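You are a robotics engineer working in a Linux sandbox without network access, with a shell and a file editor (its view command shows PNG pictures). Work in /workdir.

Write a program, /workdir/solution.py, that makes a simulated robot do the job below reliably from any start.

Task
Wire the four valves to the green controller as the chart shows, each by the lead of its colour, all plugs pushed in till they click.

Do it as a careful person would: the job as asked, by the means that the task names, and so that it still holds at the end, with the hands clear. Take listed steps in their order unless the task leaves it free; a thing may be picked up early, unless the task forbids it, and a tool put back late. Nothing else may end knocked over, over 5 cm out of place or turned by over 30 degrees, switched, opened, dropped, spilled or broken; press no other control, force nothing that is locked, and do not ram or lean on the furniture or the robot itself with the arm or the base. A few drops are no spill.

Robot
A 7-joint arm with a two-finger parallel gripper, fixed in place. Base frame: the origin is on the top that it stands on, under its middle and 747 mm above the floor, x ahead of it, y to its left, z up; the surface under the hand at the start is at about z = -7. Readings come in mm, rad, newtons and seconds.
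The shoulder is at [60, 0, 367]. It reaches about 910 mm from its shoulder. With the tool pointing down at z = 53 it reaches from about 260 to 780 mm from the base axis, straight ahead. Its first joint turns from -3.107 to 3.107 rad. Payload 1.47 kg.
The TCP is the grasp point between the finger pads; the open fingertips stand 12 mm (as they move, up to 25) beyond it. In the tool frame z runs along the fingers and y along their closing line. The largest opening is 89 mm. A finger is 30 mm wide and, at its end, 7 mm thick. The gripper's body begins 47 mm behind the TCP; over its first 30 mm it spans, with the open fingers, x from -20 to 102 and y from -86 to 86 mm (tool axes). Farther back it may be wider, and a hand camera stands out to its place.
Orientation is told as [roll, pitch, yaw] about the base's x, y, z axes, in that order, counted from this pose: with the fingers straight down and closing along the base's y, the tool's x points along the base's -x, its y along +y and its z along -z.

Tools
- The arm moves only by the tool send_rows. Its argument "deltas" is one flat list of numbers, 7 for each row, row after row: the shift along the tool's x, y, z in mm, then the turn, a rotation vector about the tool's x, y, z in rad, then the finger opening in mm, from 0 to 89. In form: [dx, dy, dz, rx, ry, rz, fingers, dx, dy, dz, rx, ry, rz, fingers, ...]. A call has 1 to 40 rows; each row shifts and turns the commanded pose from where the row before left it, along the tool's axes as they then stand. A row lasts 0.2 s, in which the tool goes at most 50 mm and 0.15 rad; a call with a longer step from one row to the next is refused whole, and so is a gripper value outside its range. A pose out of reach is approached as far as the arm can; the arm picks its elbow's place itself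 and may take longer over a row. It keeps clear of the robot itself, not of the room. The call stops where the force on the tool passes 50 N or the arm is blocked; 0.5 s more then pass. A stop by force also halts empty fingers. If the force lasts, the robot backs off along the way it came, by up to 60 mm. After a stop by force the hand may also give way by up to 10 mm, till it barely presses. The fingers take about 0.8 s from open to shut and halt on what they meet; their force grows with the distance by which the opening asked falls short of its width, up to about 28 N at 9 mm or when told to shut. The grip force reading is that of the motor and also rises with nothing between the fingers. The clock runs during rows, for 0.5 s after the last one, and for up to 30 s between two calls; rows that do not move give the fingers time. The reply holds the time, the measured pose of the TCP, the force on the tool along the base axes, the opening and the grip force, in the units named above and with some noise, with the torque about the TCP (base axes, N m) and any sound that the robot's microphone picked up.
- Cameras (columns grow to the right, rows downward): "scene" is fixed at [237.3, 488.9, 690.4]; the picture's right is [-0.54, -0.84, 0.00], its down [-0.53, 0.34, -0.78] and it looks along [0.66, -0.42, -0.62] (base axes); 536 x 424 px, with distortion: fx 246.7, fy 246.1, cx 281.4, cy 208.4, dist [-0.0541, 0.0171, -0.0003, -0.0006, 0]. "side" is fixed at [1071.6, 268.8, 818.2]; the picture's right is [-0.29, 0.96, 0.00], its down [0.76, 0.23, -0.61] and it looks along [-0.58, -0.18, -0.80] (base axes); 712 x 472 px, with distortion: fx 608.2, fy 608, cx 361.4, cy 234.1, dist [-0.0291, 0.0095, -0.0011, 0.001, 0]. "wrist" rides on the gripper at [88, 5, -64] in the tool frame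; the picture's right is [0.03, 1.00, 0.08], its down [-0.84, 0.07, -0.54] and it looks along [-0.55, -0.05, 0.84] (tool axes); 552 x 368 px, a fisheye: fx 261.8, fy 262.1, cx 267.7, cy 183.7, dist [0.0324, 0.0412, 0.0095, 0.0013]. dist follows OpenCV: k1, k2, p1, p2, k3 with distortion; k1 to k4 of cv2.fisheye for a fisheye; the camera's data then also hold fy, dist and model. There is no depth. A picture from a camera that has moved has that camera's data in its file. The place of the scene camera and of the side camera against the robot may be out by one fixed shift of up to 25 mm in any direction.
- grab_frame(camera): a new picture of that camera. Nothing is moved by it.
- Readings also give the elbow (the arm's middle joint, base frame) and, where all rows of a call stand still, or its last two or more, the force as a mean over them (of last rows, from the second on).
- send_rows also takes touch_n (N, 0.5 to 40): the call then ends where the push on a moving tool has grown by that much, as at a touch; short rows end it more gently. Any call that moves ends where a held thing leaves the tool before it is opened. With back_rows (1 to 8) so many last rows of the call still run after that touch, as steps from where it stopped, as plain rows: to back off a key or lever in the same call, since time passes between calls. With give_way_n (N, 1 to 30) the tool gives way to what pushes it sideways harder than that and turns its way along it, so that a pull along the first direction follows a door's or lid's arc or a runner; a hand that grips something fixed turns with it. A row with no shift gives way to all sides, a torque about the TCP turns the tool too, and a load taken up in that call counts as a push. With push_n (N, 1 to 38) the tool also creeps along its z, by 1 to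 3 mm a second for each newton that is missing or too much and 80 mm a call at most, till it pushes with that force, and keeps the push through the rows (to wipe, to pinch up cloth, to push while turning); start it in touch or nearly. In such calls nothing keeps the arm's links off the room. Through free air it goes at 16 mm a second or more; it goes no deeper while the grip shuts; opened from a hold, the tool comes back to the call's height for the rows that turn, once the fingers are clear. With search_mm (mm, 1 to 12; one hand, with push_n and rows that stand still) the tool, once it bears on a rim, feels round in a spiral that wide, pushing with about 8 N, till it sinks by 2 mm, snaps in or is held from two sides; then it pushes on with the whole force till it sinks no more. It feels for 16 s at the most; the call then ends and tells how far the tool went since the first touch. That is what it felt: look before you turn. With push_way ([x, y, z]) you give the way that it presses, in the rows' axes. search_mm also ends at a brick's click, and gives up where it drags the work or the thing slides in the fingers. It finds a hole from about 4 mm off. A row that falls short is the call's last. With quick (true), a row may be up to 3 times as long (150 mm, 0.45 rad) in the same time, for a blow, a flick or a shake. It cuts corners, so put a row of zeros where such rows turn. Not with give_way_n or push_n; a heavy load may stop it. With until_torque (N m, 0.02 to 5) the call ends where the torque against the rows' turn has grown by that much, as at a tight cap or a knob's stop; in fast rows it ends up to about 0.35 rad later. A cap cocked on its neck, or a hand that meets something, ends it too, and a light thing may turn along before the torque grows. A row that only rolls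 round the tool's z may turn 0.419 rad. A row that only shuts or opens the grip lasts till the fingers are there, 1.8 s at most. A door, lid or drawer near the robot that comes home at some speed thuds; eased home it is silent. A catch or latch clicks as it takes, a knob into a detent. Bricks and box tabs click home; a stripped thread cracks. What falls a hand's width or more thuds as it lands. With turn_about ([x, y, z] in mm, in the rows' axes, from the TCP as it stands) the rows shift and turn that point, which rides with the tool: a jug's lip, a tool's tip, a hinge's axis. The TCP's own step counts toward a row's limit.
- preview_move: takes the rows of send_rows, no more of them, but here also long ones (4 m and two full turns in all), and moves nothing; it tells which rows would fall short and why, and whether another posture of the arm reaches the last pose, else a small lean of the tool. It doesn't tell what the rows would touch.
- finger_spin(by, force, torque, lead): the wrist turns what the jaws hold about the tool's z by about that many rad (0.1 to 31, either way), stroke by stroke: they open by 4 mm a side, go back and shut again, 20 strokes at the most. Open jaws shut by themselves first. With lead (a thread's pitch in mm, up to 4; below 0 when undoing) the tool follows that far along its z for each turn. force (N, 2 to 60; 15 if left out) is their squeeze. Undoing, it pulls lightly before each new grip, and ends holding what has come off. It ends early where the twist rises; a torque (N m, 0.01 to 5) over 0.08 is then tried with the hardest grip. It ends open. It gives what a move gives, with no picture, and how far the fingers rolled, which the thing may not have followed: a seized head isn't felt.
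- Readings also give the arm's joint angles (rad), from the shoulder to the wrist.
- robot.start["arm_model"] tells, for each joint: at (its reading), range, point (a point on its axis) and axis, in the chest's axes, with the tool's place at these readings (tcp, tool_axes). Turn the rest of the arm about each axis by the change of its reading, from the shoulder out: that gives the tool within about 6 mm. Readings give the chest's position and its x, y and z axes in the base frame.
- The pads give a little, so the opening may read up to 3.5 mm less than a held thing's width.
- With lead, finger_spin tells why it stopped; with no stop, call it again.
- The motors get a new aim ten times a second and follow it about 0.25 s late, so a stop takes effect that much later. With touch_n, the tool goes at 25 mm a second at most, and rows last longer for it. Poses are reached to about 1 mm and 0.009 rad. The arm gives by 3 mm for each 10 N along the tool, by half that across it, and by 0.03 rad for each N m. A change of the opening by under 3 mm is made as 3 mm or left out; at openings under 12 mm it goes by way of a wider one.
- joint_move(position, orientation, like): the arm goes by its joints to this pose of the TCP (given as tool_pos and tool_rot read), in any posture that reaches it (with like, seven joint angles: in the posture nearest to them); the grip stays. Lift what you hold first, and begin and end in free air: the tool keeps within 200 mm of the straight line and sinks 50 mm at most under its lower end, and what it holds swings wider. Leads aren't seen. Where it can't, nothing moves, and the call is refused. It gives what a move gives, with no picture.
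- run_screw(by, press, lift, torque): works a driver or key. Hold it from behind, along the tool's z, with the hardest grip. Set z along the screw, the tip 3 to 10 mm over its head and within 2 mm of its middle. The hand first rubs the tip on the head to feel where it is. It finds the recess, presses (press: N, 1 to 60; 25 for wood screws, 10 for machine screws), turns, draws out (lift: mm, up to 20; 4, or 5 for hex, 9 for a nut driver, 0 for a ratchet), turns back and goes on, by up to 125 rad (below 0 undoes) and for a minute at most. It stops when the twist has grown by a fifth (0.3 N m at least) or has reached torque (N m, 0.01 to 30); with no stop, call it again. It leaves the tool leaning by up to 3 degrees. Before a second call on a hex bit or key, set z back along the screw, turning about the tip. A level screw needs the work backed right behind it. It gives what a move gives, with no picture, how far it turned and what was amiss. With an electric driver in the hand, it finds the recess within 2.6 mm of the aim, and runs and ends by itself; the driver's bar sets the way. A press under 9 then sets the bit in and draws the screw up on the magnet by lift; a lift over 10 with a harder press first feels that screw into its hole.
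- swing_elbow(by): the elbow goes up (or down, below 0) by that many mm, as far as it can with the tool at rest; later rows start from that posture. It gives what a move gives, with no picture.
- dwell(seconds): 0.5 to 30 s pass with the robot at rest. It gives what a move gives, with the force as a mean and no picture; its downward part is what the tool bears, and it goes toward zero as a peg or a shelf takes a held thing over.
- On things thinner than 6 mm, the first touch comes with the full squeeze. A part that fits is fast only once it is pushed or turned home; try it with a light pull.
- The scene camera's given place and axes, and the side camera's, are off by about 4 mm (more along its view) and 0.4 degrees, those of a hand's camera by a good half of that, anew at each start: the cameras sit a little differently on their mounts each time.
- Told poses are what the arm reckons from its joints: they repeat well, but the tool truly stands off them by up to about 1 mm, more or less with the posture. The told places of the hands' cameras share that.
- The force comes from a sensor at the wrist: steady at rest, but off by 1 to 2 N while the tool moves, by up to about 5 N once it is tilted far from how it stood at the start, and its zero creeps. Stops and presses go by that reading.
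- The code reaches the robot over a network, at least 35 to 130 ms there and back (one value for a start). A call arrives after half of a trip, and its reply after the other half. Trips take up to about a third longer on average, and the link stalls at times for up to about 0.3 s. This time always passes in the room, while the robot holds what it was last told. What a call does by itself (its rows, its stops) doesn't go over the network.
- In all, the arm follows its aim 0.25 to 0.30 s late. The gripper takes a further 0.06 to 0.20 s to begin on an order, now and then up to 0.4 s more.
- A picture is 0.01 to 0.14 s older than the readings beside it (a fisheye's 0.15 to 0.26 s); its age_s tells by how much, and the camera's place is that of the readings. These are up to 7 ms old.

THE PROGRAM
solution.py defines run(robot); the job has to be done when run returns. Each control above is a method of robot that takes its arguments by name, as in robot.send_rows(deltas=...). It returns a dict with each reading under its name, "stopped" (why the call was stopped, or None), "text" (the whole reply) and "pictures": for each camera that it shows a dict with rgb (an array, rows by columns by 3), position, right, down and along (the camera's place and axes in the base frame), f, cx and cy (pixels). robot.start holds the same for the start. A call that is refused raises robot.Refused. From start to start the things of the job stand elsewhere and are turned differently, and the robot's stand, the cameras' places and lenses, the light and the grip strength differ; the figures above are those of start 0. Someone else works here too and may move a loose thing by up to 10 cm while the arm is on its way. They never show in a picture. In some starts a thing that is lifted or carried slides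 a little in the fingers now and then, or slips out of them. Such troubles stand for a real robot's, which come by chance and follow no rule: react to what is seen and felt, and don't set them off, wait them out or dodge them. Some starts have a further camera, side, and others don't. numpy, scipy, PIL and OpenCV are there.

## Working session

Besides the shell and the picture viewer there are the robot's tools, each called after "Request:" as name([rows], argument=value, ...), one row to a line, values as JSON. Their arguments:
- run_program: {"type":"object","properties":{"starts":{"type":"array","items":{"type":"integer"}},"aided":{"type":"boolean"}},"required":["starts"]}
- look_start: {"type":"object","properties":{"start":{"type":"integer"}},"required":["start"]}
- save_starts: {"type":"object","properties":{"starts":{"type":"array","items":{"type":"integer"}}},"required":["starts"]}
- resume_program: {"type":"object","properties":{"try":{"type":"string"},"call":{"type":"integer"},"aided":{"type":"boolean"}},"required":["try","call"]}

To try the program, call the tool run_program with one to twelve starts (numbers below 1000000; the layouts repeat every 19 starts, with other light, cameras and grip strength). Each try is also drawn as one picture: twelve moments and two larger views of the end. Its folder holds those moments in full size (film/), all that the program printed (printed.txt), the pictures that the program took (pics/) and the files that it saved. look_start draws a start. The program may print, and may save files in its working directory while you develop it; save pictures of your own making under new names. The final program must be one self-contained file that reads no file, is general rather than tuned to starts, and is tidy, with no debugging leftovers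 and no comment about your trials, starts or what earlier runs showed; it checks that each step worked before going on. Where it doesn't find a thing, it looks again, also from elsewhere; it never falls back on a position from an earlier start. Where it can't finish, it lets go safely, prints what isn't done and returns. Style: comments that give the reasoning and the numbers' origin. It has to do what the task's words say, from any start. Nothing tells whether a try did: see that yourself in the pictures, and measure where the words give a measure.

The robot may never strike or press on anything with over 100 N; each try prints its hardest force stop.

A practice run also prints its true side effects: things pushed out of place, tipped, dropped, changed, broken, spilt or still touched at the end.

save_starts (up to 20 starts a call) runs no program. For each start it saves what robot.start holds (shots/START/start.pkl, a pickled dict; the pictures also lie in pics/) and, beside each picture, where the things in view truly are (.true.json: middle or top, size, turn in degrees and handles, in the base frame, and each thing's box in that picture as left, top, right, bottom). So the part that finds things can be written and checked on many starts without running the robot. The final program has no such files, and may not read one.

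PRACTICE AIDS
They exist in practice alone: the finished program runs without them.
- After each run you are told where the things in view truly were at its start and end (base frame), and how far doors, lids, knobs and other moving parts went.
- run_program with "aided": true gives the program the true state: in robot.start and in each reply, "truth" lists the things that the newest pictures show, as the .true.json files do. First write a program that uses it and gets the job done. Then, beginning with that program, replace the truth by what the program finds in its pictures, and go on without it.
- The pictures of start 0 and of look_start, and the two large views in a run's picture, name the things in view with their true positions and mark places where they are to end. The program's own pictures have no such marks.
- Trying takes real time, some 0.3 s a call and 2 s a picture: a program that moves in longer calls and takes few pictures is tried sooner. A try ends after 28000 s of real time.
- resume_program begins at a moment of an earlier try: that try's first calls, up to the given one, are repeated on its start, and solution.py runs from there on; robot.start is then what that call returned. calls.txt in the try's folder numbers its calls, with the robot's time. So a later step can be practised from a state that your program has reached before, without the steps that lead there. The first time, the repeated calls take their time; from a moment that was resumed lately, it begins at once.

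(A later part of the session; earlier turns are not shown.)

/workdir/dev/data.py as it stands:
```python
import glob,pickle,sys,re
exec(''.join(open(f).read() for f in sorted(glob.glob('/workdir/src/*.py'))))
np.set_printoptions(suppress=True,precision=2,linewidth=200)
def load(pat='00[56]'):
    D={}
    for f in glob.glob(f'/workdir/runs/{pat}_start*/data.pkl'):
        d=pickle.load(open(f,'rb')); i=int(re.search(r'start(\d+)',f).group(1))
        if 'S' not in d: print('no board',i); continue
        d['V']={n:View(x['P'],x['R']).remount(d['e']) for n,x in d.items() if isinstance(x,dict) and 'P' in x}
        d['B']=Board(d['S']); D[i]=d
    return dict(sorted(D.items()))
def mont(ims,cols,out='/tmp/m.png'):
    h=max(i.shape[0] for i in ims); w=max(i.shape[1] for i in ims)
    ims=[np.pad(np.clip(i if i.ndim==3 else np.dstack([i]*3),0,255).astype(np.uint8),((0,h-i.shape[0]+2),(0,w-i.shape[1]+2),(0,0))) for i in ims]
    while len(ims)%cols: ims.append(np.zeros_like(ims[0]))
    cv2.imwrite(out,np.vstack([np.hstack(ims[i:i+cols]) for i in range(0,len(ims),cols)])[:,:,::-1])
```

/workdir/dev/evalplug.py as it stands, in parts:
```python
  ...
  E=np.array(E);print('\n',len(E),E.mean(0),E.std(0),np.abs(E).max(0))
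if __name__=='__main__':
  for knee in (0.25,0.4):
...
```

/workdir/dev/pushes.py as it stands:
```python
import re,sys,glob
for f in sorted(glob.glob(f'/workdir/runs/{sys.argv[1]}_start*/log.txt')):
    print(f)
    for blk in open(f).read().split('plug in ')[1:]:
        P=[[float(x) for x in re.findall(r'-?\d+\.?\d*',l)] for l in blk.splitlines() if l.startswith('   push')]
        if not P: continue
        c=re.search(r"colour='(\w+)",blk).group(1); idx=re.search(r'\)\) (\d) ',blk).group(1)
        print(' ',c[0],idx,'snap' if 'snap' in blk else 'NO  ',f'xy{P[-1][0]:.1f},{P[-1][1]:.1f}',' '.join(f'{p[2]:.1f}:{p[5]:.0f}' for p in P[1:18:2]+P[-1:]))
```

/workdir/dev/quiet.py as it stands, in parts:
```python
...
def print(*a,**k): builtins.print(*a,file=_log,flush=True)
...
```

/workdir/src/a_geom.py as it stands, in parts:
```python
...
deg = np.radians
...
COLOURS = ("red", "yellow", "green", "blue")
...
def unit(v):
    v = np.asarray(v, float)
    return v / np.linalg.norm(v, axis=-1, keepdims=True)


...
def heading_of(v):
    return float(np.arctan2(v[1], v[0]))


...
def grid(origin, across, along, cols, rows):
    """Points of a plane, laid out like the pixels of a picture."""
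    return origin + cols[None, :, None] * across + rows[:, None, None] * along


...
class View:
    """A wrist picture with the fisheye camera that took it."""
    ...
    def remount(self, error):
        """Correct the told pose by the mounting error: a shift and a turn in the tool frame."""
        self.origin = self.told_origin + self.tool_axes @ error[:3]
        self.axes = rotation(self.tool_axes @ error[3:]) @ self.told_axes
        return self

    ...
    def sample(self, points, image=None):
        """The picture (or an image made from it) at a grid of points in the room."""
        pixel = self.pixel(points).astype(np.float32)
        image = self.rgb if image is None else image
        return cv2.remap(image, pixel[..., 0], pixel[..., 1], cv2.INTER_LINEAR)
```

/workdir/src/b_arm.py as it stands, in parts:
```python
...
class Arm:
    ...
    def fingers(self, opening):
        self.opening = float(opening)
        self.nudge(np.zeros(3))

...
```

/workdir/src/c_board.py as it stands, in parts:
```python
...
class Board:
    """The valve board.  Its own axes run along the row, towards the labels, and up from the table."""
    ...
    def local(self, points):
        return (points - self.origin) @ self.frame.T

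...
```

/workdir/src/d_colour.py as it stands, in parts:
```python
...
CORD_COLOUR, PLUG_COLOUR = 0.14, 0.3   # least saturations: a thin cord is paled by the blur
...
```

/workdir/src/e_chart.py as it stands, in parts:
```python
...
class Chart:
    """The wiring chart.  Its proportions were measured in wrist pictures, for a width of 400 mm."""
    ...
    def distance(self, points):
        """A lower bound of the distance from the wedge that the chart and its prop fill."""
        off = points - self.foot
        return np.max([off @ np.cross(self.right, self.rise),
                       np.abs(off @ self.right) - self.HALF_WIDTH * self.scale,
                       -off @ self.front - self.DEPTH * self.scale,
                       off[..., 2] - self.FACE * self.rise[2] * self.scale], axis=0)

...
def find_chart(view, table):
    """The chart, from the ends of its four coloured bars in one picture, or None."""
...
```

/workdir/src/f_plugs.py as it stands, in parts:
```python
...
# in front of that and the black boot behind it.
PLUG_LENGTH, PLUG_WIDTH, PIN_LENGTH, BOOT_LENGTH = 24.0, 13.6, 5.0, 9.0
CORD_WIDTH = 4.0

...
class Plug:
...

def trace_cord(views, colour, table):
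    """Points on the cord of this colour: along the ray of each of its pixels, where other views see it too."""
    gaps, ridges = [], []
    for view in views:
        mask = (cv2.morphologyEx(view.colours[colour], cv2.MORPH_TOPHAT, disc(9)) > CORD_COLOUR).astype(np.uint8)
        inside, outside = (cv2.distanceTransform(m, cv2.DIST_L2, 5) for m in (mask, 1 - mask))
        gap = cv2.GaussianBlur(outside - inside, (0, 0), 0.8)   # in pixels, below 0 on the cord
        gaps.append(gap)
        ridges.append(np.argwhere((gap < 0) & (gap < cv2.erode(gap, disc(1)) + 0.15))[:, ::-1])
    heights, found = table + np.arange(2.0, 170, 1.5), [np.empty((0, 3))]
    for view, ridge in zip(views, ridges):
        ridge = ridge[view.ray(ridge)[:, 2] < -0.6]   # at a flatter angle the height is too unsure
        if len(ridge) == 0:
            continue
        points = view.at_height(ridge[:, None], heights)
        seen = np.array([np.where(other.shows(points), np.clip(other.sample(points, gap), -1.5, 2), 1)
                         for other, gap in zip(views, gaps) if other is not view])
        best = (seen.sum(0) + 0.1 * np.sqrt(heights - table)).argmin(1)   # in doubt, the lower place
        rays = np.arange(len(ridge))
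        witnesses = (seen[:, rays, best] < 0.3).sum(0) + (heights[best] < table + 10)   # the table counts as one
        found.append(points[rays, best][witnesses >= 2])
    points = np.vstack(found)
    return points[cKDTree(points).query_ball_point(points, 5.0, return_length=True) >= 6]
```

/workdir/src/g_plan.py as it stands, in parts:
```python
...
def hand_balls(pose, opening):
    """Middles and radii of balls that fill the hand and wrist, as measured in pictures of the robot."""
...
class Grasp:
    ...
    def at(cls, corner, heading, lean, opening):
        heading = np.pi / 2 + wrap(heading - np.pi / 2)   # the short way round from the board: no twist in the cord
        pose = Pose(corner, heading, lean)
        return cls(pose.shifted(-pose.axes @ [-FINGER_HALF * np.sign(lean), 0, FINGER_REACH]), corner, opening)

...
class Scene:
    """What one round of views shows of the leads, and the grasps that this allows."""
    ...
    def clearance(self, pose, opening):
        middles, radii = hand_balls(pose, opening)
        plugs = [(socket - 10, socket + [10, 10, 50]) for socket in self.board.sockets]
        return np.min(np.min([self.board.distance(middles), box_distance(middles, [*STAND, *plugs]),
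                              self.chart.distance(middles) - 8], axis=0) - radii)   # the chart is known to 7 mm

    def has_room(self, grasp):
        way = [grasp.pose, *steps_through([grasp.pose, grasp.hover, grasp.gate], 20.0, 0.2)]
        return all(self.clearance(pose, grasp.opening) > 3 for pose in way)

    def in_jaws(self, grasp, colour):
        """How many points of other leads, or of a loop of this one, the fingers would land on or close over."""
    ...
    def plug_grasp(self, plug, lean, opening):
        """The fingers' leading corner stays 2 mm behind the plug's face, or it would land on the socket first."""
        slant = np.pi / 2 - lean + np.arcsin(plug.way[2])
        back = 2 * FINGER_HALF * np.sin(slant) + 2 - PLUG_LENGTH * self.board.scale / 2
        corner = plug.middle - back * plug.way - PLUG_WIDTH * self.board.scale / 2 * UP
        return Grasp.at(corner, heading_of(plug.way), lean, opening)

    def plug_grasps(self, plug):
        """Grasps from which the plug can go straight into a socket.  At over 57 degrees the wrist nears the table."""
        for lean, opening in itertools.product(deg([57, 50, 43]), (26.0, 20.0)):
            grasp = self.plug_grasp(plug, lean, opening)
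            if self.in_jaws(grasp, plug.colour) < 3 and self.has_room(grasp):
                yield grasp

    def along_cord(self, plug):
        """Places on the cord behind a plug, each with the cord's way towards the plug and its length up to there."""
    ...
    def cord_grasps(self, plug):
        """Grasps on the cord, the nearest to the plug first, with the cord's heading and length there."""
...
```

View /tmp/m.png

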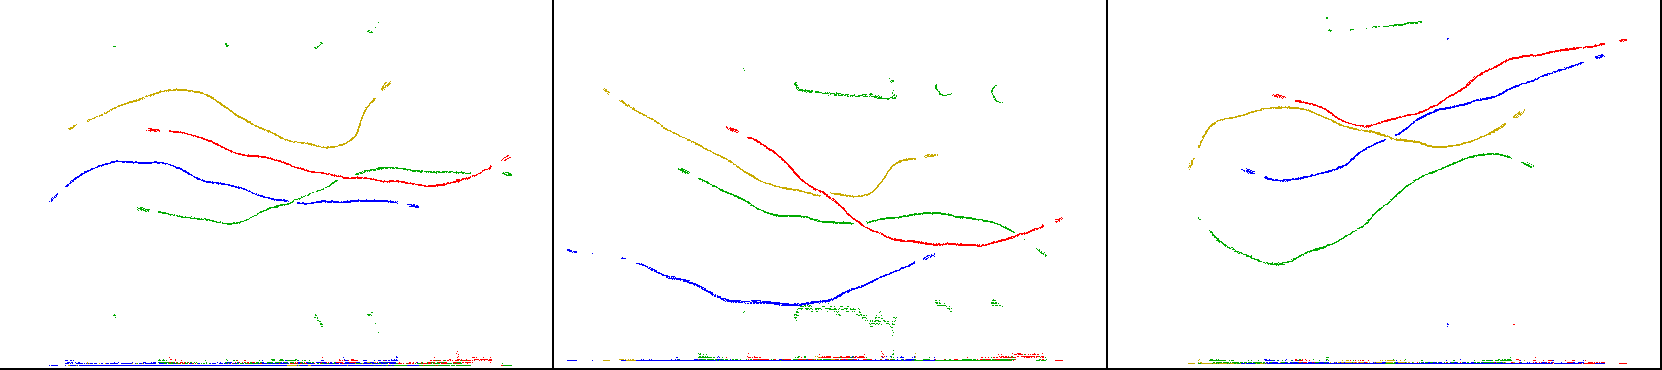

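```bash
cd /workdir
cat > dev/off.py <<'E'
from data import *
def raw(run,k): return pickle.load(open(f'/workdir/runs/{run}/v{k:03d}.pkl','rb'))
def view(run,k):
    d=raw(run,k); v=View(d['P'],d['R']).remount(d['e']); v.d=d; return v
def job(run):
    j=pickle.load(open(f'/workdir/runs/{run}/job.pkl','rb')); ch=Chart(0,0,0,1,0); ch.__dict__.update(j['chart']); return Board(j['S']),ch
def scene(run,k,n=4):
    return Scene([view(run,k+i) for i in range(n)],*job(run))
def last(run): return len(glob.glob(f'/workdir/runs/{run}/v*.pkl'))
if __name__=='__main__':
    ims=[]
    for a in sys.argv[3:]:
        r,ks=a.split(':')
        for k in ks.split(','):
            k=int(k); k=k if k>0 else last(r)+k
            im=cv2.resize(raw(r,k)['P']['rgb'],None,fx=float(sys.argv[2]),fy=float(sys.argv[2]),interpolation=cv2.INTER_AREA); cv2.putText(im,f'{r[4:]}:{k}',(3,14),0,.5,(255,255,0)); ims.append(im)
    mont(ims,int(sys.argv[1]))
E
cd dev; cat > x.py <<'E'
from off import *
for r in ('008_start8','008_start16'):
    sc=scene(r,last(r)-3); p=sc.loose['yellow']; print(r,p)
    if not p: continue
    p=p[0]; print(sc.board.local(p.middle))
    def why(g):
        m,rad=hand_balls(g.pose,g.opening); d=sc.board.distance(m)-rad; i=d.argmin()
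        return sc.in_jaws(g,p.colour),round(sc.clearance(g.pose,g.opening)),sc.has_room(g),((m[i]-g.pose.place)@g.pose.axes).round()
    for l in (57,50,43): print(l,why(sc.plug_grasp(p,deg(l),20)))
    for pl,w,L in list(sc.along_cord(p))[::2]: print(sc.board.local(pl).round(),round(L),[why(Grasp.at(np.r_[pl[:2],max(pl[2]-12,sc.table)],heading_of(w),deg(l),18)) for l in (0,)])
E
python3 x.py; python3 off.py 3 1 008_start3:49,50 008_start8:0 008_start16:0,-3 008_start0:49
```

```text
008_start8 [Plug(colour='yellow', middle=array([679.22,   9.19,   8.18]), way=array([ 0.99, -0.16,  0.01]))]
[ 191.28 -106.04    9.47]
57 (0, -31, False, array([ -0., -20., -28.]))
50 (0, -12, False, array([ -0., -20., -28.]))
43 (0, -9, False, array([ -0., -20., -28.]))
[ 161. -106.   13.] 31 [(15, -4, False, array([ -0., -19., -28.]))]
[ 140. -101.    2.] 56 [(4, -7, False, array([  0., -19., -28.]))]
[ 120. -101.    8.] 77 [(0, -7, False, array([  0., -19., -28.]))]
[  94. -100.    4.] 104 [(3, -7, False, array([ -0., -19., -28.]))]
[ 74. -99.   2.] 125 [(107, -7, False, array([  0., -19., -28.]))]
[ 50. -97.   2.] 149 [(133, -7, False, array([ -0., -19., -28.]))]
[ 14. -91.  13.] 188 [(0, -7, False, array([ -0., -19., -28.]))]
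008_start16 [Plug(colour='yellow', middle=array([675.3 ,  32.62,  -1.11]), way=array([ 0.91,  0.23, -0.34]))]
[ 172.24 -127.85    7.74]
57 (0, 2, False, array([  0., -39., -38.]))
50 (0, 2, False, array([ -0., -39., -38.]))
43 (0, 4, True, array([  0., -39., -38.]))
[ 140. -125.   16.] 36 [(2, 8, True, array([  0., -38., -38.]))]
[ 117. -117.    2.] 64 [(0, 1, False, array([  0., -19., -28.]))]
[  98. -112.    2.] 85 [(23, -3, False, array([  0., -19., -28.]))]
[  75. -108.    2.] 107 [(68, -7, False, array([  0., -19., -28.]))]
[  49. -103.    2.] 134 [(78, -9, False, array([  0., -19., -28.]))]
[  28. -100.    2.] 156 [(5, -9, False, array([  0., -19., -28.]))]
```

View /tmp/m.png

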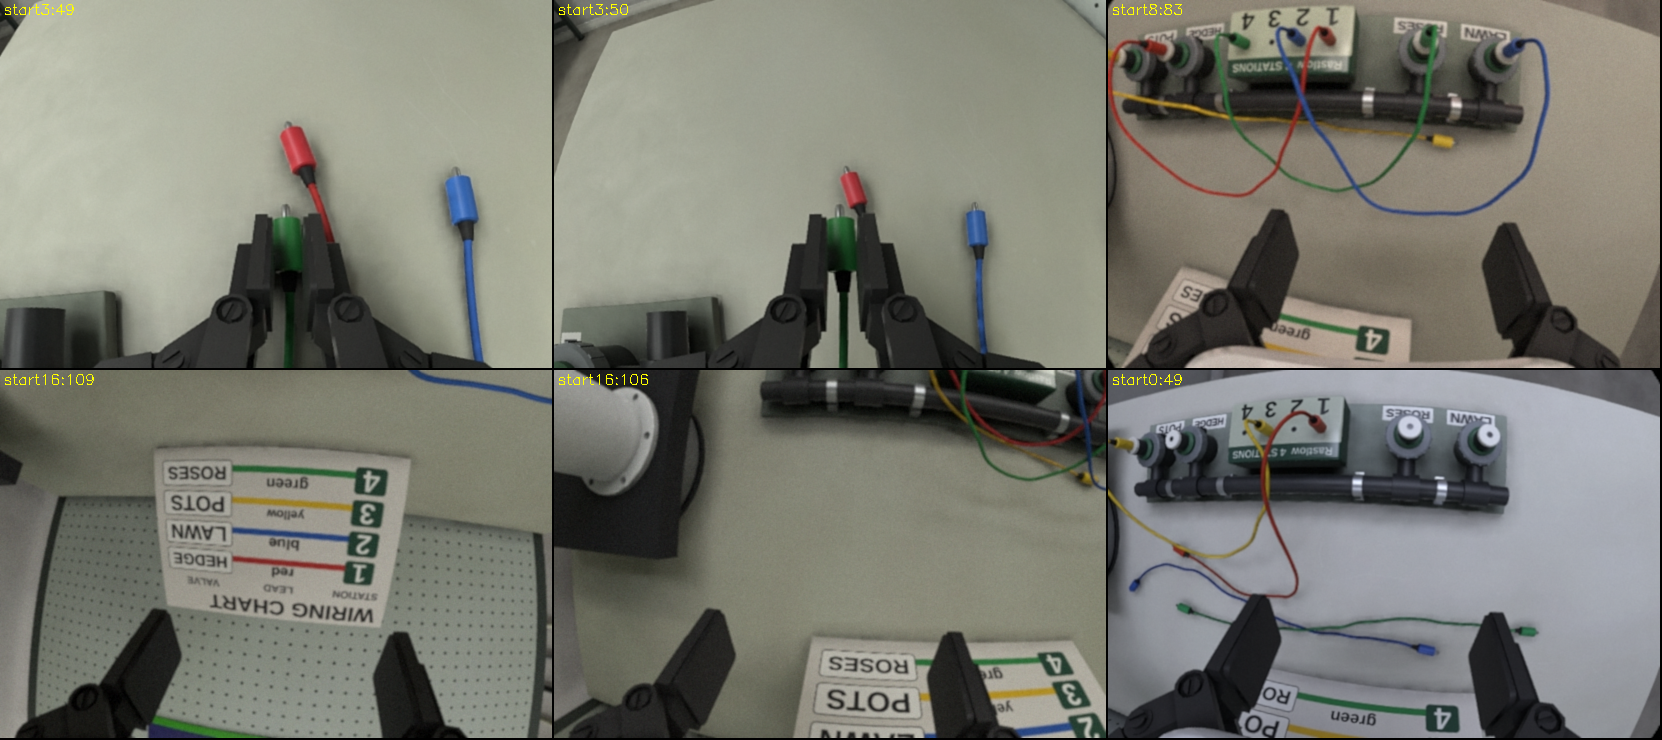

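```bash
cd /workdir; for s in 16 8 0; do grep -E 'held|true|TROUB' runs/008_start$s/log.txt | sed -E 's/.*true [a-z]+ plug//; s/ 1[34]\.[0-9]{5,}//; s/  */ /g' | tr '\n' ' ' | sed 's/ held/\nheld/g' | cut -c1-130; echo; done; cd dev; cat > x.py <<'E'
from off import *
D=load()
for i,d in D.items():
    B=d['B']; sc=Scene([d['V'][n] for n in ('s0','s1','s2')],B,find_chart(d['V']['c0'],B.origin[2])); s=''
    for c in COLOURS:
        for p in sc.loose[c]:
            p.middle[2]=sc.table+7; p.way=unit(p.way*[1,1,0])
            g=next(sc.plug_grasps(p),None)
            if g is None:
                cg=next(sc.cord_grasps(p),None); g=sc.plug_grasp(p,deg(50),20)
                s+=f' {c[0]}{B.local(p.middle)[:2].round()}h{np.degrees(heading_of(p.way)):.0f} j{sc.in_jaws(g,c)} c{sc.clearance(g.pose,20):.0f} L={cg and round(cg[2])};'
    print(i,s)
E
python3 x.py
```

```text
held [-4.56 0. 24.22] 37.0 14.8  [-1.8 2. 29.4] tilt 90  [-1.9 1.9 28.9] tilt 90  [-2.7 -0.4 29.7] tilt 5 
held [-4.07 -0. 25.94] 35.6 14.8  [-2.8 -0.5 32.2] tilt 90  [-3.2 -0.2 31.9] tilt 90  [-3.9 -0.9 31.7] tilt 2 TROUBLE the red plug
held [-3.3 -0. 27.41] 41.5 14.8  [-1.3 -1. 31.7] tilt 90  [-1.2 -1. 32.1] tilt 90  [-1.1 -0.6 33.2] tilt 1 
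held [-4.83 0. 26.84] 37.1 14.8  [-2.7 -0.9 30.6] tilt 93  [-2.8 -0.2 30.7] tilt 92  [-2.8 0. 31.6] tilt 1 
held [-4.81 -0. 24.91] 32.0 14.8  [-3.3 -0.1 31.3] tilt 90  [-3.4 -0.2 30.8] tilt 90  [-5.1 -0.1 30.9] tilt 2 
held [-2.98 -0. 24.01] 33.6 14.8  [-2.5 0.9 29.9] tilt 90  [-3.1 0.9 30.9] tilt 89  [-3.7 -0.4 30.7] tilt 2 
held [-3.27 -0. 27.57] 46.6 14.8  [-0.2 0.6 31. ] tilt 90  [-0.3 0.8 31.4] tilt 90  [-0.4 0.1 31.9] tilt 1 
held [-5.32 0. 26.53] 35.8 14.8  [-3.6 0.2 31.3] tilt 90 TROUBLE the hand did not get through (stopped in row 2: the
held thing left the tool; the commanded pose is now the measured one) 
held [-6.35 0. 25.23] 32.7 14.8  [-4.4 -0.3 30.4] tilt 90  [-4. -0.2 29.9] tilt 90  [-5.4 -0.5 30.8] tilt 1 TROUBLE no plug can be


held [-3.22 0. 28.72] 45.8 14.0  [ 1.2 0.1 31.8] tilt 90  [ 1.2 -0.1 31.3] tilt 90  [ 1.2 -0.2 31.8] tilt 2 
held [-5.07 0. 26.67] 34.7 14.0  [-3.7 0.1 31. ] tilt 90  [-4.2 0.2 31.1] tilt 90  [-3.5 0.5 31.3] tilt 1 
held [-4.11 0. 25.68] 37.3 14.3  [-1.3 0.8 30. ] tilt 90  [-1.5 1.2 29.2] tilt 89  [-2.8 0.9 30.1] tilt 3 
held [-4.54 0. 26.49] 36.7 14.3  [-2.7 1.3 31. ] tilt 90  [-3.1 0.9 31.6] tilt 89  [-3.1 1. 30.6] tilt 4 
held [-5.56 0. 26.75] 34.8 14.0  [-3.4 0.3 30.9] tilt 90  [-3.8 -0.2 30.7] tilt 90  [-4. 0.4 31.4] tilt 1 
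held [-4.94 -0. 27.12] 36.7 14.3  [-3.2 -0.8 31.7] tilt 90  [-3.2 -0.4 31.8] tilt 90  [-3. 0.4 31.3] tilt 3 
held [-4.12 0. 28.34] 42.3 14.3  [-1.5 0.3 31.1] tilt 90  [-2.2 0.2 31.5] tilt 90  [-2. 0.3 31.1] tilt 2 TROUBLE no plug can be ta


held [-4.44 0. 28.21] 36.8 13.9  [-2.9 -0.3 32.7] tilt 90  [-3.1 0.4 32.7] tilt 90  [-2.9 0. 32.4] tilt 4 
held [-2.32 -0. 27.9 ] 46.6 13.5  [ 1.3 -0.2 32. ] tilt 90  [ 1.1 -0. 32.1] tilt 90  [ 0.5 -0.7 31.7] tilt 1 
held [-7.07 -0. 25.87] 31.5 13.5  [-26.2 35.5 -2.7] tilt 90  [-5. -0.2 29.9] tilt 90  [-5. -0.4 29.9] tilt 2 TROUBLE the red plug 
held [-4.47 -0. 25.25] 32.8 13.5  [-3.7 -0.2 29.9] tilt 90  [-4.8 -0.2 29.7] tilt 90  [-3.9 -0. 30.4] tilt 1 TROUBLE the hand did 
held [-4.25 -0. 26.05] 33.3 13.5  [-3.4 -0.5 30.5] tilt 91  [-3.7 0. 30.8] tilt 91  [-2.6 -0.4 30.4] tilt 1 
held [-6.05 0. 26.51] 34.5 13.5  [-4.1 -0.6 30.6] tilt 90  [-3.8 -0.7 31. ] tilt 90  [-4.2 -0.4 31.2] tilt 2 TROUBLE no plug can b

0  r[ 337. -218.]h33 j26 c-16 L=98; y[-302. -134.]h-156 j0 c-4 L=45; g[ 337. -240.]h1 j21 c69 L=95;
1  y[-267. -119.]h177 j16 c-2 L=43; y[ 266. -111.]h5 j0 c-6 L=76; g[ 156. -245.]h-56 j0 c-29 L=None; g[-319. -252.]h157 j0 c-51 L=88; b[ 314. -293.]h-11 j0 c-19 L=97;
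2  r[-146. -116.]h137 j7 c12 L=109; g[-179. -210.]h144 j0 c-56 L=43; b[-283. -269.]h178 j0 c-21 L=45;
3  r[-189. -175.]h-161 j28 c34 L=88; y[ 226. -147.]h-36 j15 c-24 L=44; b[-240. -292.]h158 j0 c-40 L=43;
4  y[-278. -103.]h153 j14 c-8 L=43; g[-320. -120.]h-176 j0 c-9 L=84; b[ 379. -254.]h8 j0 c-60 L=44;
5  r[ 175. -218.]h6 j10 c51 L=44; b[ 179. -264.]h21 j0 c-38 L=42;
6  r[-157. -109.]h156 j0 c-2 L=43; y[ 139. -112.]h9 j0 c-1 L=42; y[-351.  -75.]h147 j0 c-11 L=88; b[ 153. -261.]h26 j0 c-59 L=42;
7  y[ 226. -109.]h-2 j0 c-11 L=65; y[-280. -189.]h170 j13 c60 L=66; g[-263. -210.]h-170 j20 c76 L=44;
8  y[ 220. -114.]h2 j37 c-7 L=55;
9  r[ 194. -125.]h-7 j0 c-12 L=None; y[-202. -113.]h-172 j0 c-5 L=43; y[338. -94.]h10 j0 c-12 L=None; b[ 208. -208.]h23 j0 c-30 L=44; b[-329. -312.]h-171 j0 c-58 L=None;
10  r[ 214. -164.]h-3 j21 c36 L=111; r[-324. -129.]h172 j0 c3 L=43; y[-212. -128.]h-166 j0 c-5 L=44; b[ 260. -301.]h-0 j0 c-44 L=None; b[-254. -147.]h109 j0 c-12 L=45;
11  g[ 321. -224.]h17 j0 c-32 L=42; g[-210. -106.]h165 j0 c-5 L=44; b[-182. -280.]h128 j0 c-75 L=43;
12  y[-210. -146.]h-174 j15 c11 L=44;
13  y[-208. -169.]h-162 j18 c18 L=99; y[ 321. -104.]h7 j0 c-7 L=65;
14  r[-161. -105.]h159 j0 c-9 L=55; r[ 349. -147.]h-53 j0 c-43 L=43; y[ 257. -110.]h-14 j0 c-17 L=111;
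16  y[-335.  -96.]h172 j0 c-14 L=65; y[ 187. -112.]h10 j0 c-9 L=164; b[-181. -284.]h154 j0 c-26 L=42;
17  r[ 315. -101.]h6 j0 c-8 L=98; y[-229. -125.]h163 j0 c2 L=42; b[ 201. -295.]h-46 j0 c-1 L=44;
18  r[-152. -118.]h165 j33 c3 L=166; r[363. -87.]h12 j0 c-11 L=None; g[-290. -287.]h127 j0 c-38 L=43; b[ 326. -108.]h21 j3 c-8 L=44;
```

```bash
cd /workdir; python3 - <<'E'
s=open('src/f_plugs.py').read()
s=s.replace("24.0, 13.6, 5.0, 9.0\nCORD_WIDTH = 4.0","24.0, 13.6, 9.0, 9.0\nCORD_WIDTH, LEAD_LENGTH = 4.0, 550.0   # from the middle of one plug to that of the other")
s=s.replace('''def trace_cord(''','''def face_ahead(view, plug, radius):
    """How far ahead of its supposed middle a plug's face is seen, or None.  The face is lit even between the fingers."""
    side = unit(np.cross(plug.way, view.origin - plug.middle))
    ahead = np.arange(-6.0, 30, 0.25)
    top = grid(plug.middle + radius * np.cross(side, plug.way), side, plug.way, np.arange(-4.0, 4.1), ahead)
    strength = ndimage.gaussian_filter1d(np.median(view.sample(top, view.colours[plug.colour]), axis=1), 2)
    fall = strength[:-12] - strength[12:]
    return ahead[fall.argmax() + 6] if fall.max() > PLUG_COLOUR / 2 else None


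def trace_cord(''')
open('src/f_plugs.py','w').write(s)
E
cd dev; cat > x.py <<'E'
from off import *
for r in ('008_start0','008_start3','008_start8','008_start16'):
    B,ch=job(r); out=''
    for l in open(f'../runs/{r}/log.txt'):
        if l.startswith('  held'): n=[float(x) for x in re.findall(r'-?\d+\.?\d*',l)]; way=np.array([np.sin(deg(n[3])),0,np.cos(deg(n[3]))]); out+=' |'; first=None
        elif l.startswith('plug in'): c=re.search(r"colour='(\w+)",l).group(1)
        elif l.startswith('lay'): c=None
        elif c and f'true {c}' in l if 'c' in dir() else False:
            v=view(r,int(re.search(r'v(\d+)',l).group(1))); R,p=v.d['R'],v.d['p']
            t=min([(np.array(t['centre'])-p)@R for t in v.d['truth'] if t['name']==c+' plug'],key=np.linalg.norm)
            if first is None: first=t*[1,0,1]-4.5*B.scale*way
            f=face_ahead(v,Plug(c,p+R@first,R@way),6.8*B.scale); out+=f' {f-12*B.scale:.1f}' if f else ' None'
    print(r,out)
D=load()
print([round(max(np.linalg.norm(np.subtract(a['centre'],b['centre'])) for a in d['s1']['truth'] for b in d['s1']['truth'] if a['name']==b['name'])) for d in D.values()],[round(d['B'].scale,2) for d in D.values()])
E
python3 x.py | sed 's/np.float64//g'
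```

```text
008_start0  | 0.2 0.2 -0.0 | -0.8 -0.5 -0.5 | -0.0 0.2 -0.0 | -0.0 -0.5 -0.3 | -0.0 -0.0 -0.0 | -0.0 -0.0 0.2
008_start3  | -0.5 -0.5 -0.5 | -0.5 -0.5 -0.5 | -0.5 -0.5 -0.7 | -2.0 -2.2 | -3.5 -3.5 -3.5 | -0.7 -0.5 -0.7 | -2.5 -2.5 -2.2 | -2.2 -2.2 -2.2 | -0.2 -0.5 -1.0
008_start8  | -0.0 -0.0 -0.0 | 0.5 -0.3 -0.3 | -0.8 -1.0 -1.3 | 0.2 0.2 -0.0 | -0.3 -0.3 -0.8 | 0.2 0.2 0.2 | 0.7 0.5 -0.0
008_start16  | -1.2 -1.7 -1.5 | -1.0 -1.2 -1.5 | 0.5 0.8 0.5 | 0.3 0.3 0.3 | -1.5 -1.5 -1.7 | -0.5 -1.0 -1.0 | 0.5 0.8 0.5 | -0.2 | -0.7 -0.5 -1.0
[551, 544, 568, 542, 553, 566, 550, 550, 563, 564, 561, 551, 568, 546, 537, 545, 569, 553] [(1.0), (1.02), (1.05), (1.0), (1.08), (1.01), (1.01), (1.01), (1.05), (1.0), (1.01), (1.0), (1.06), (1.05), (1.08), (1.08), (1.06), (1.06)]
```

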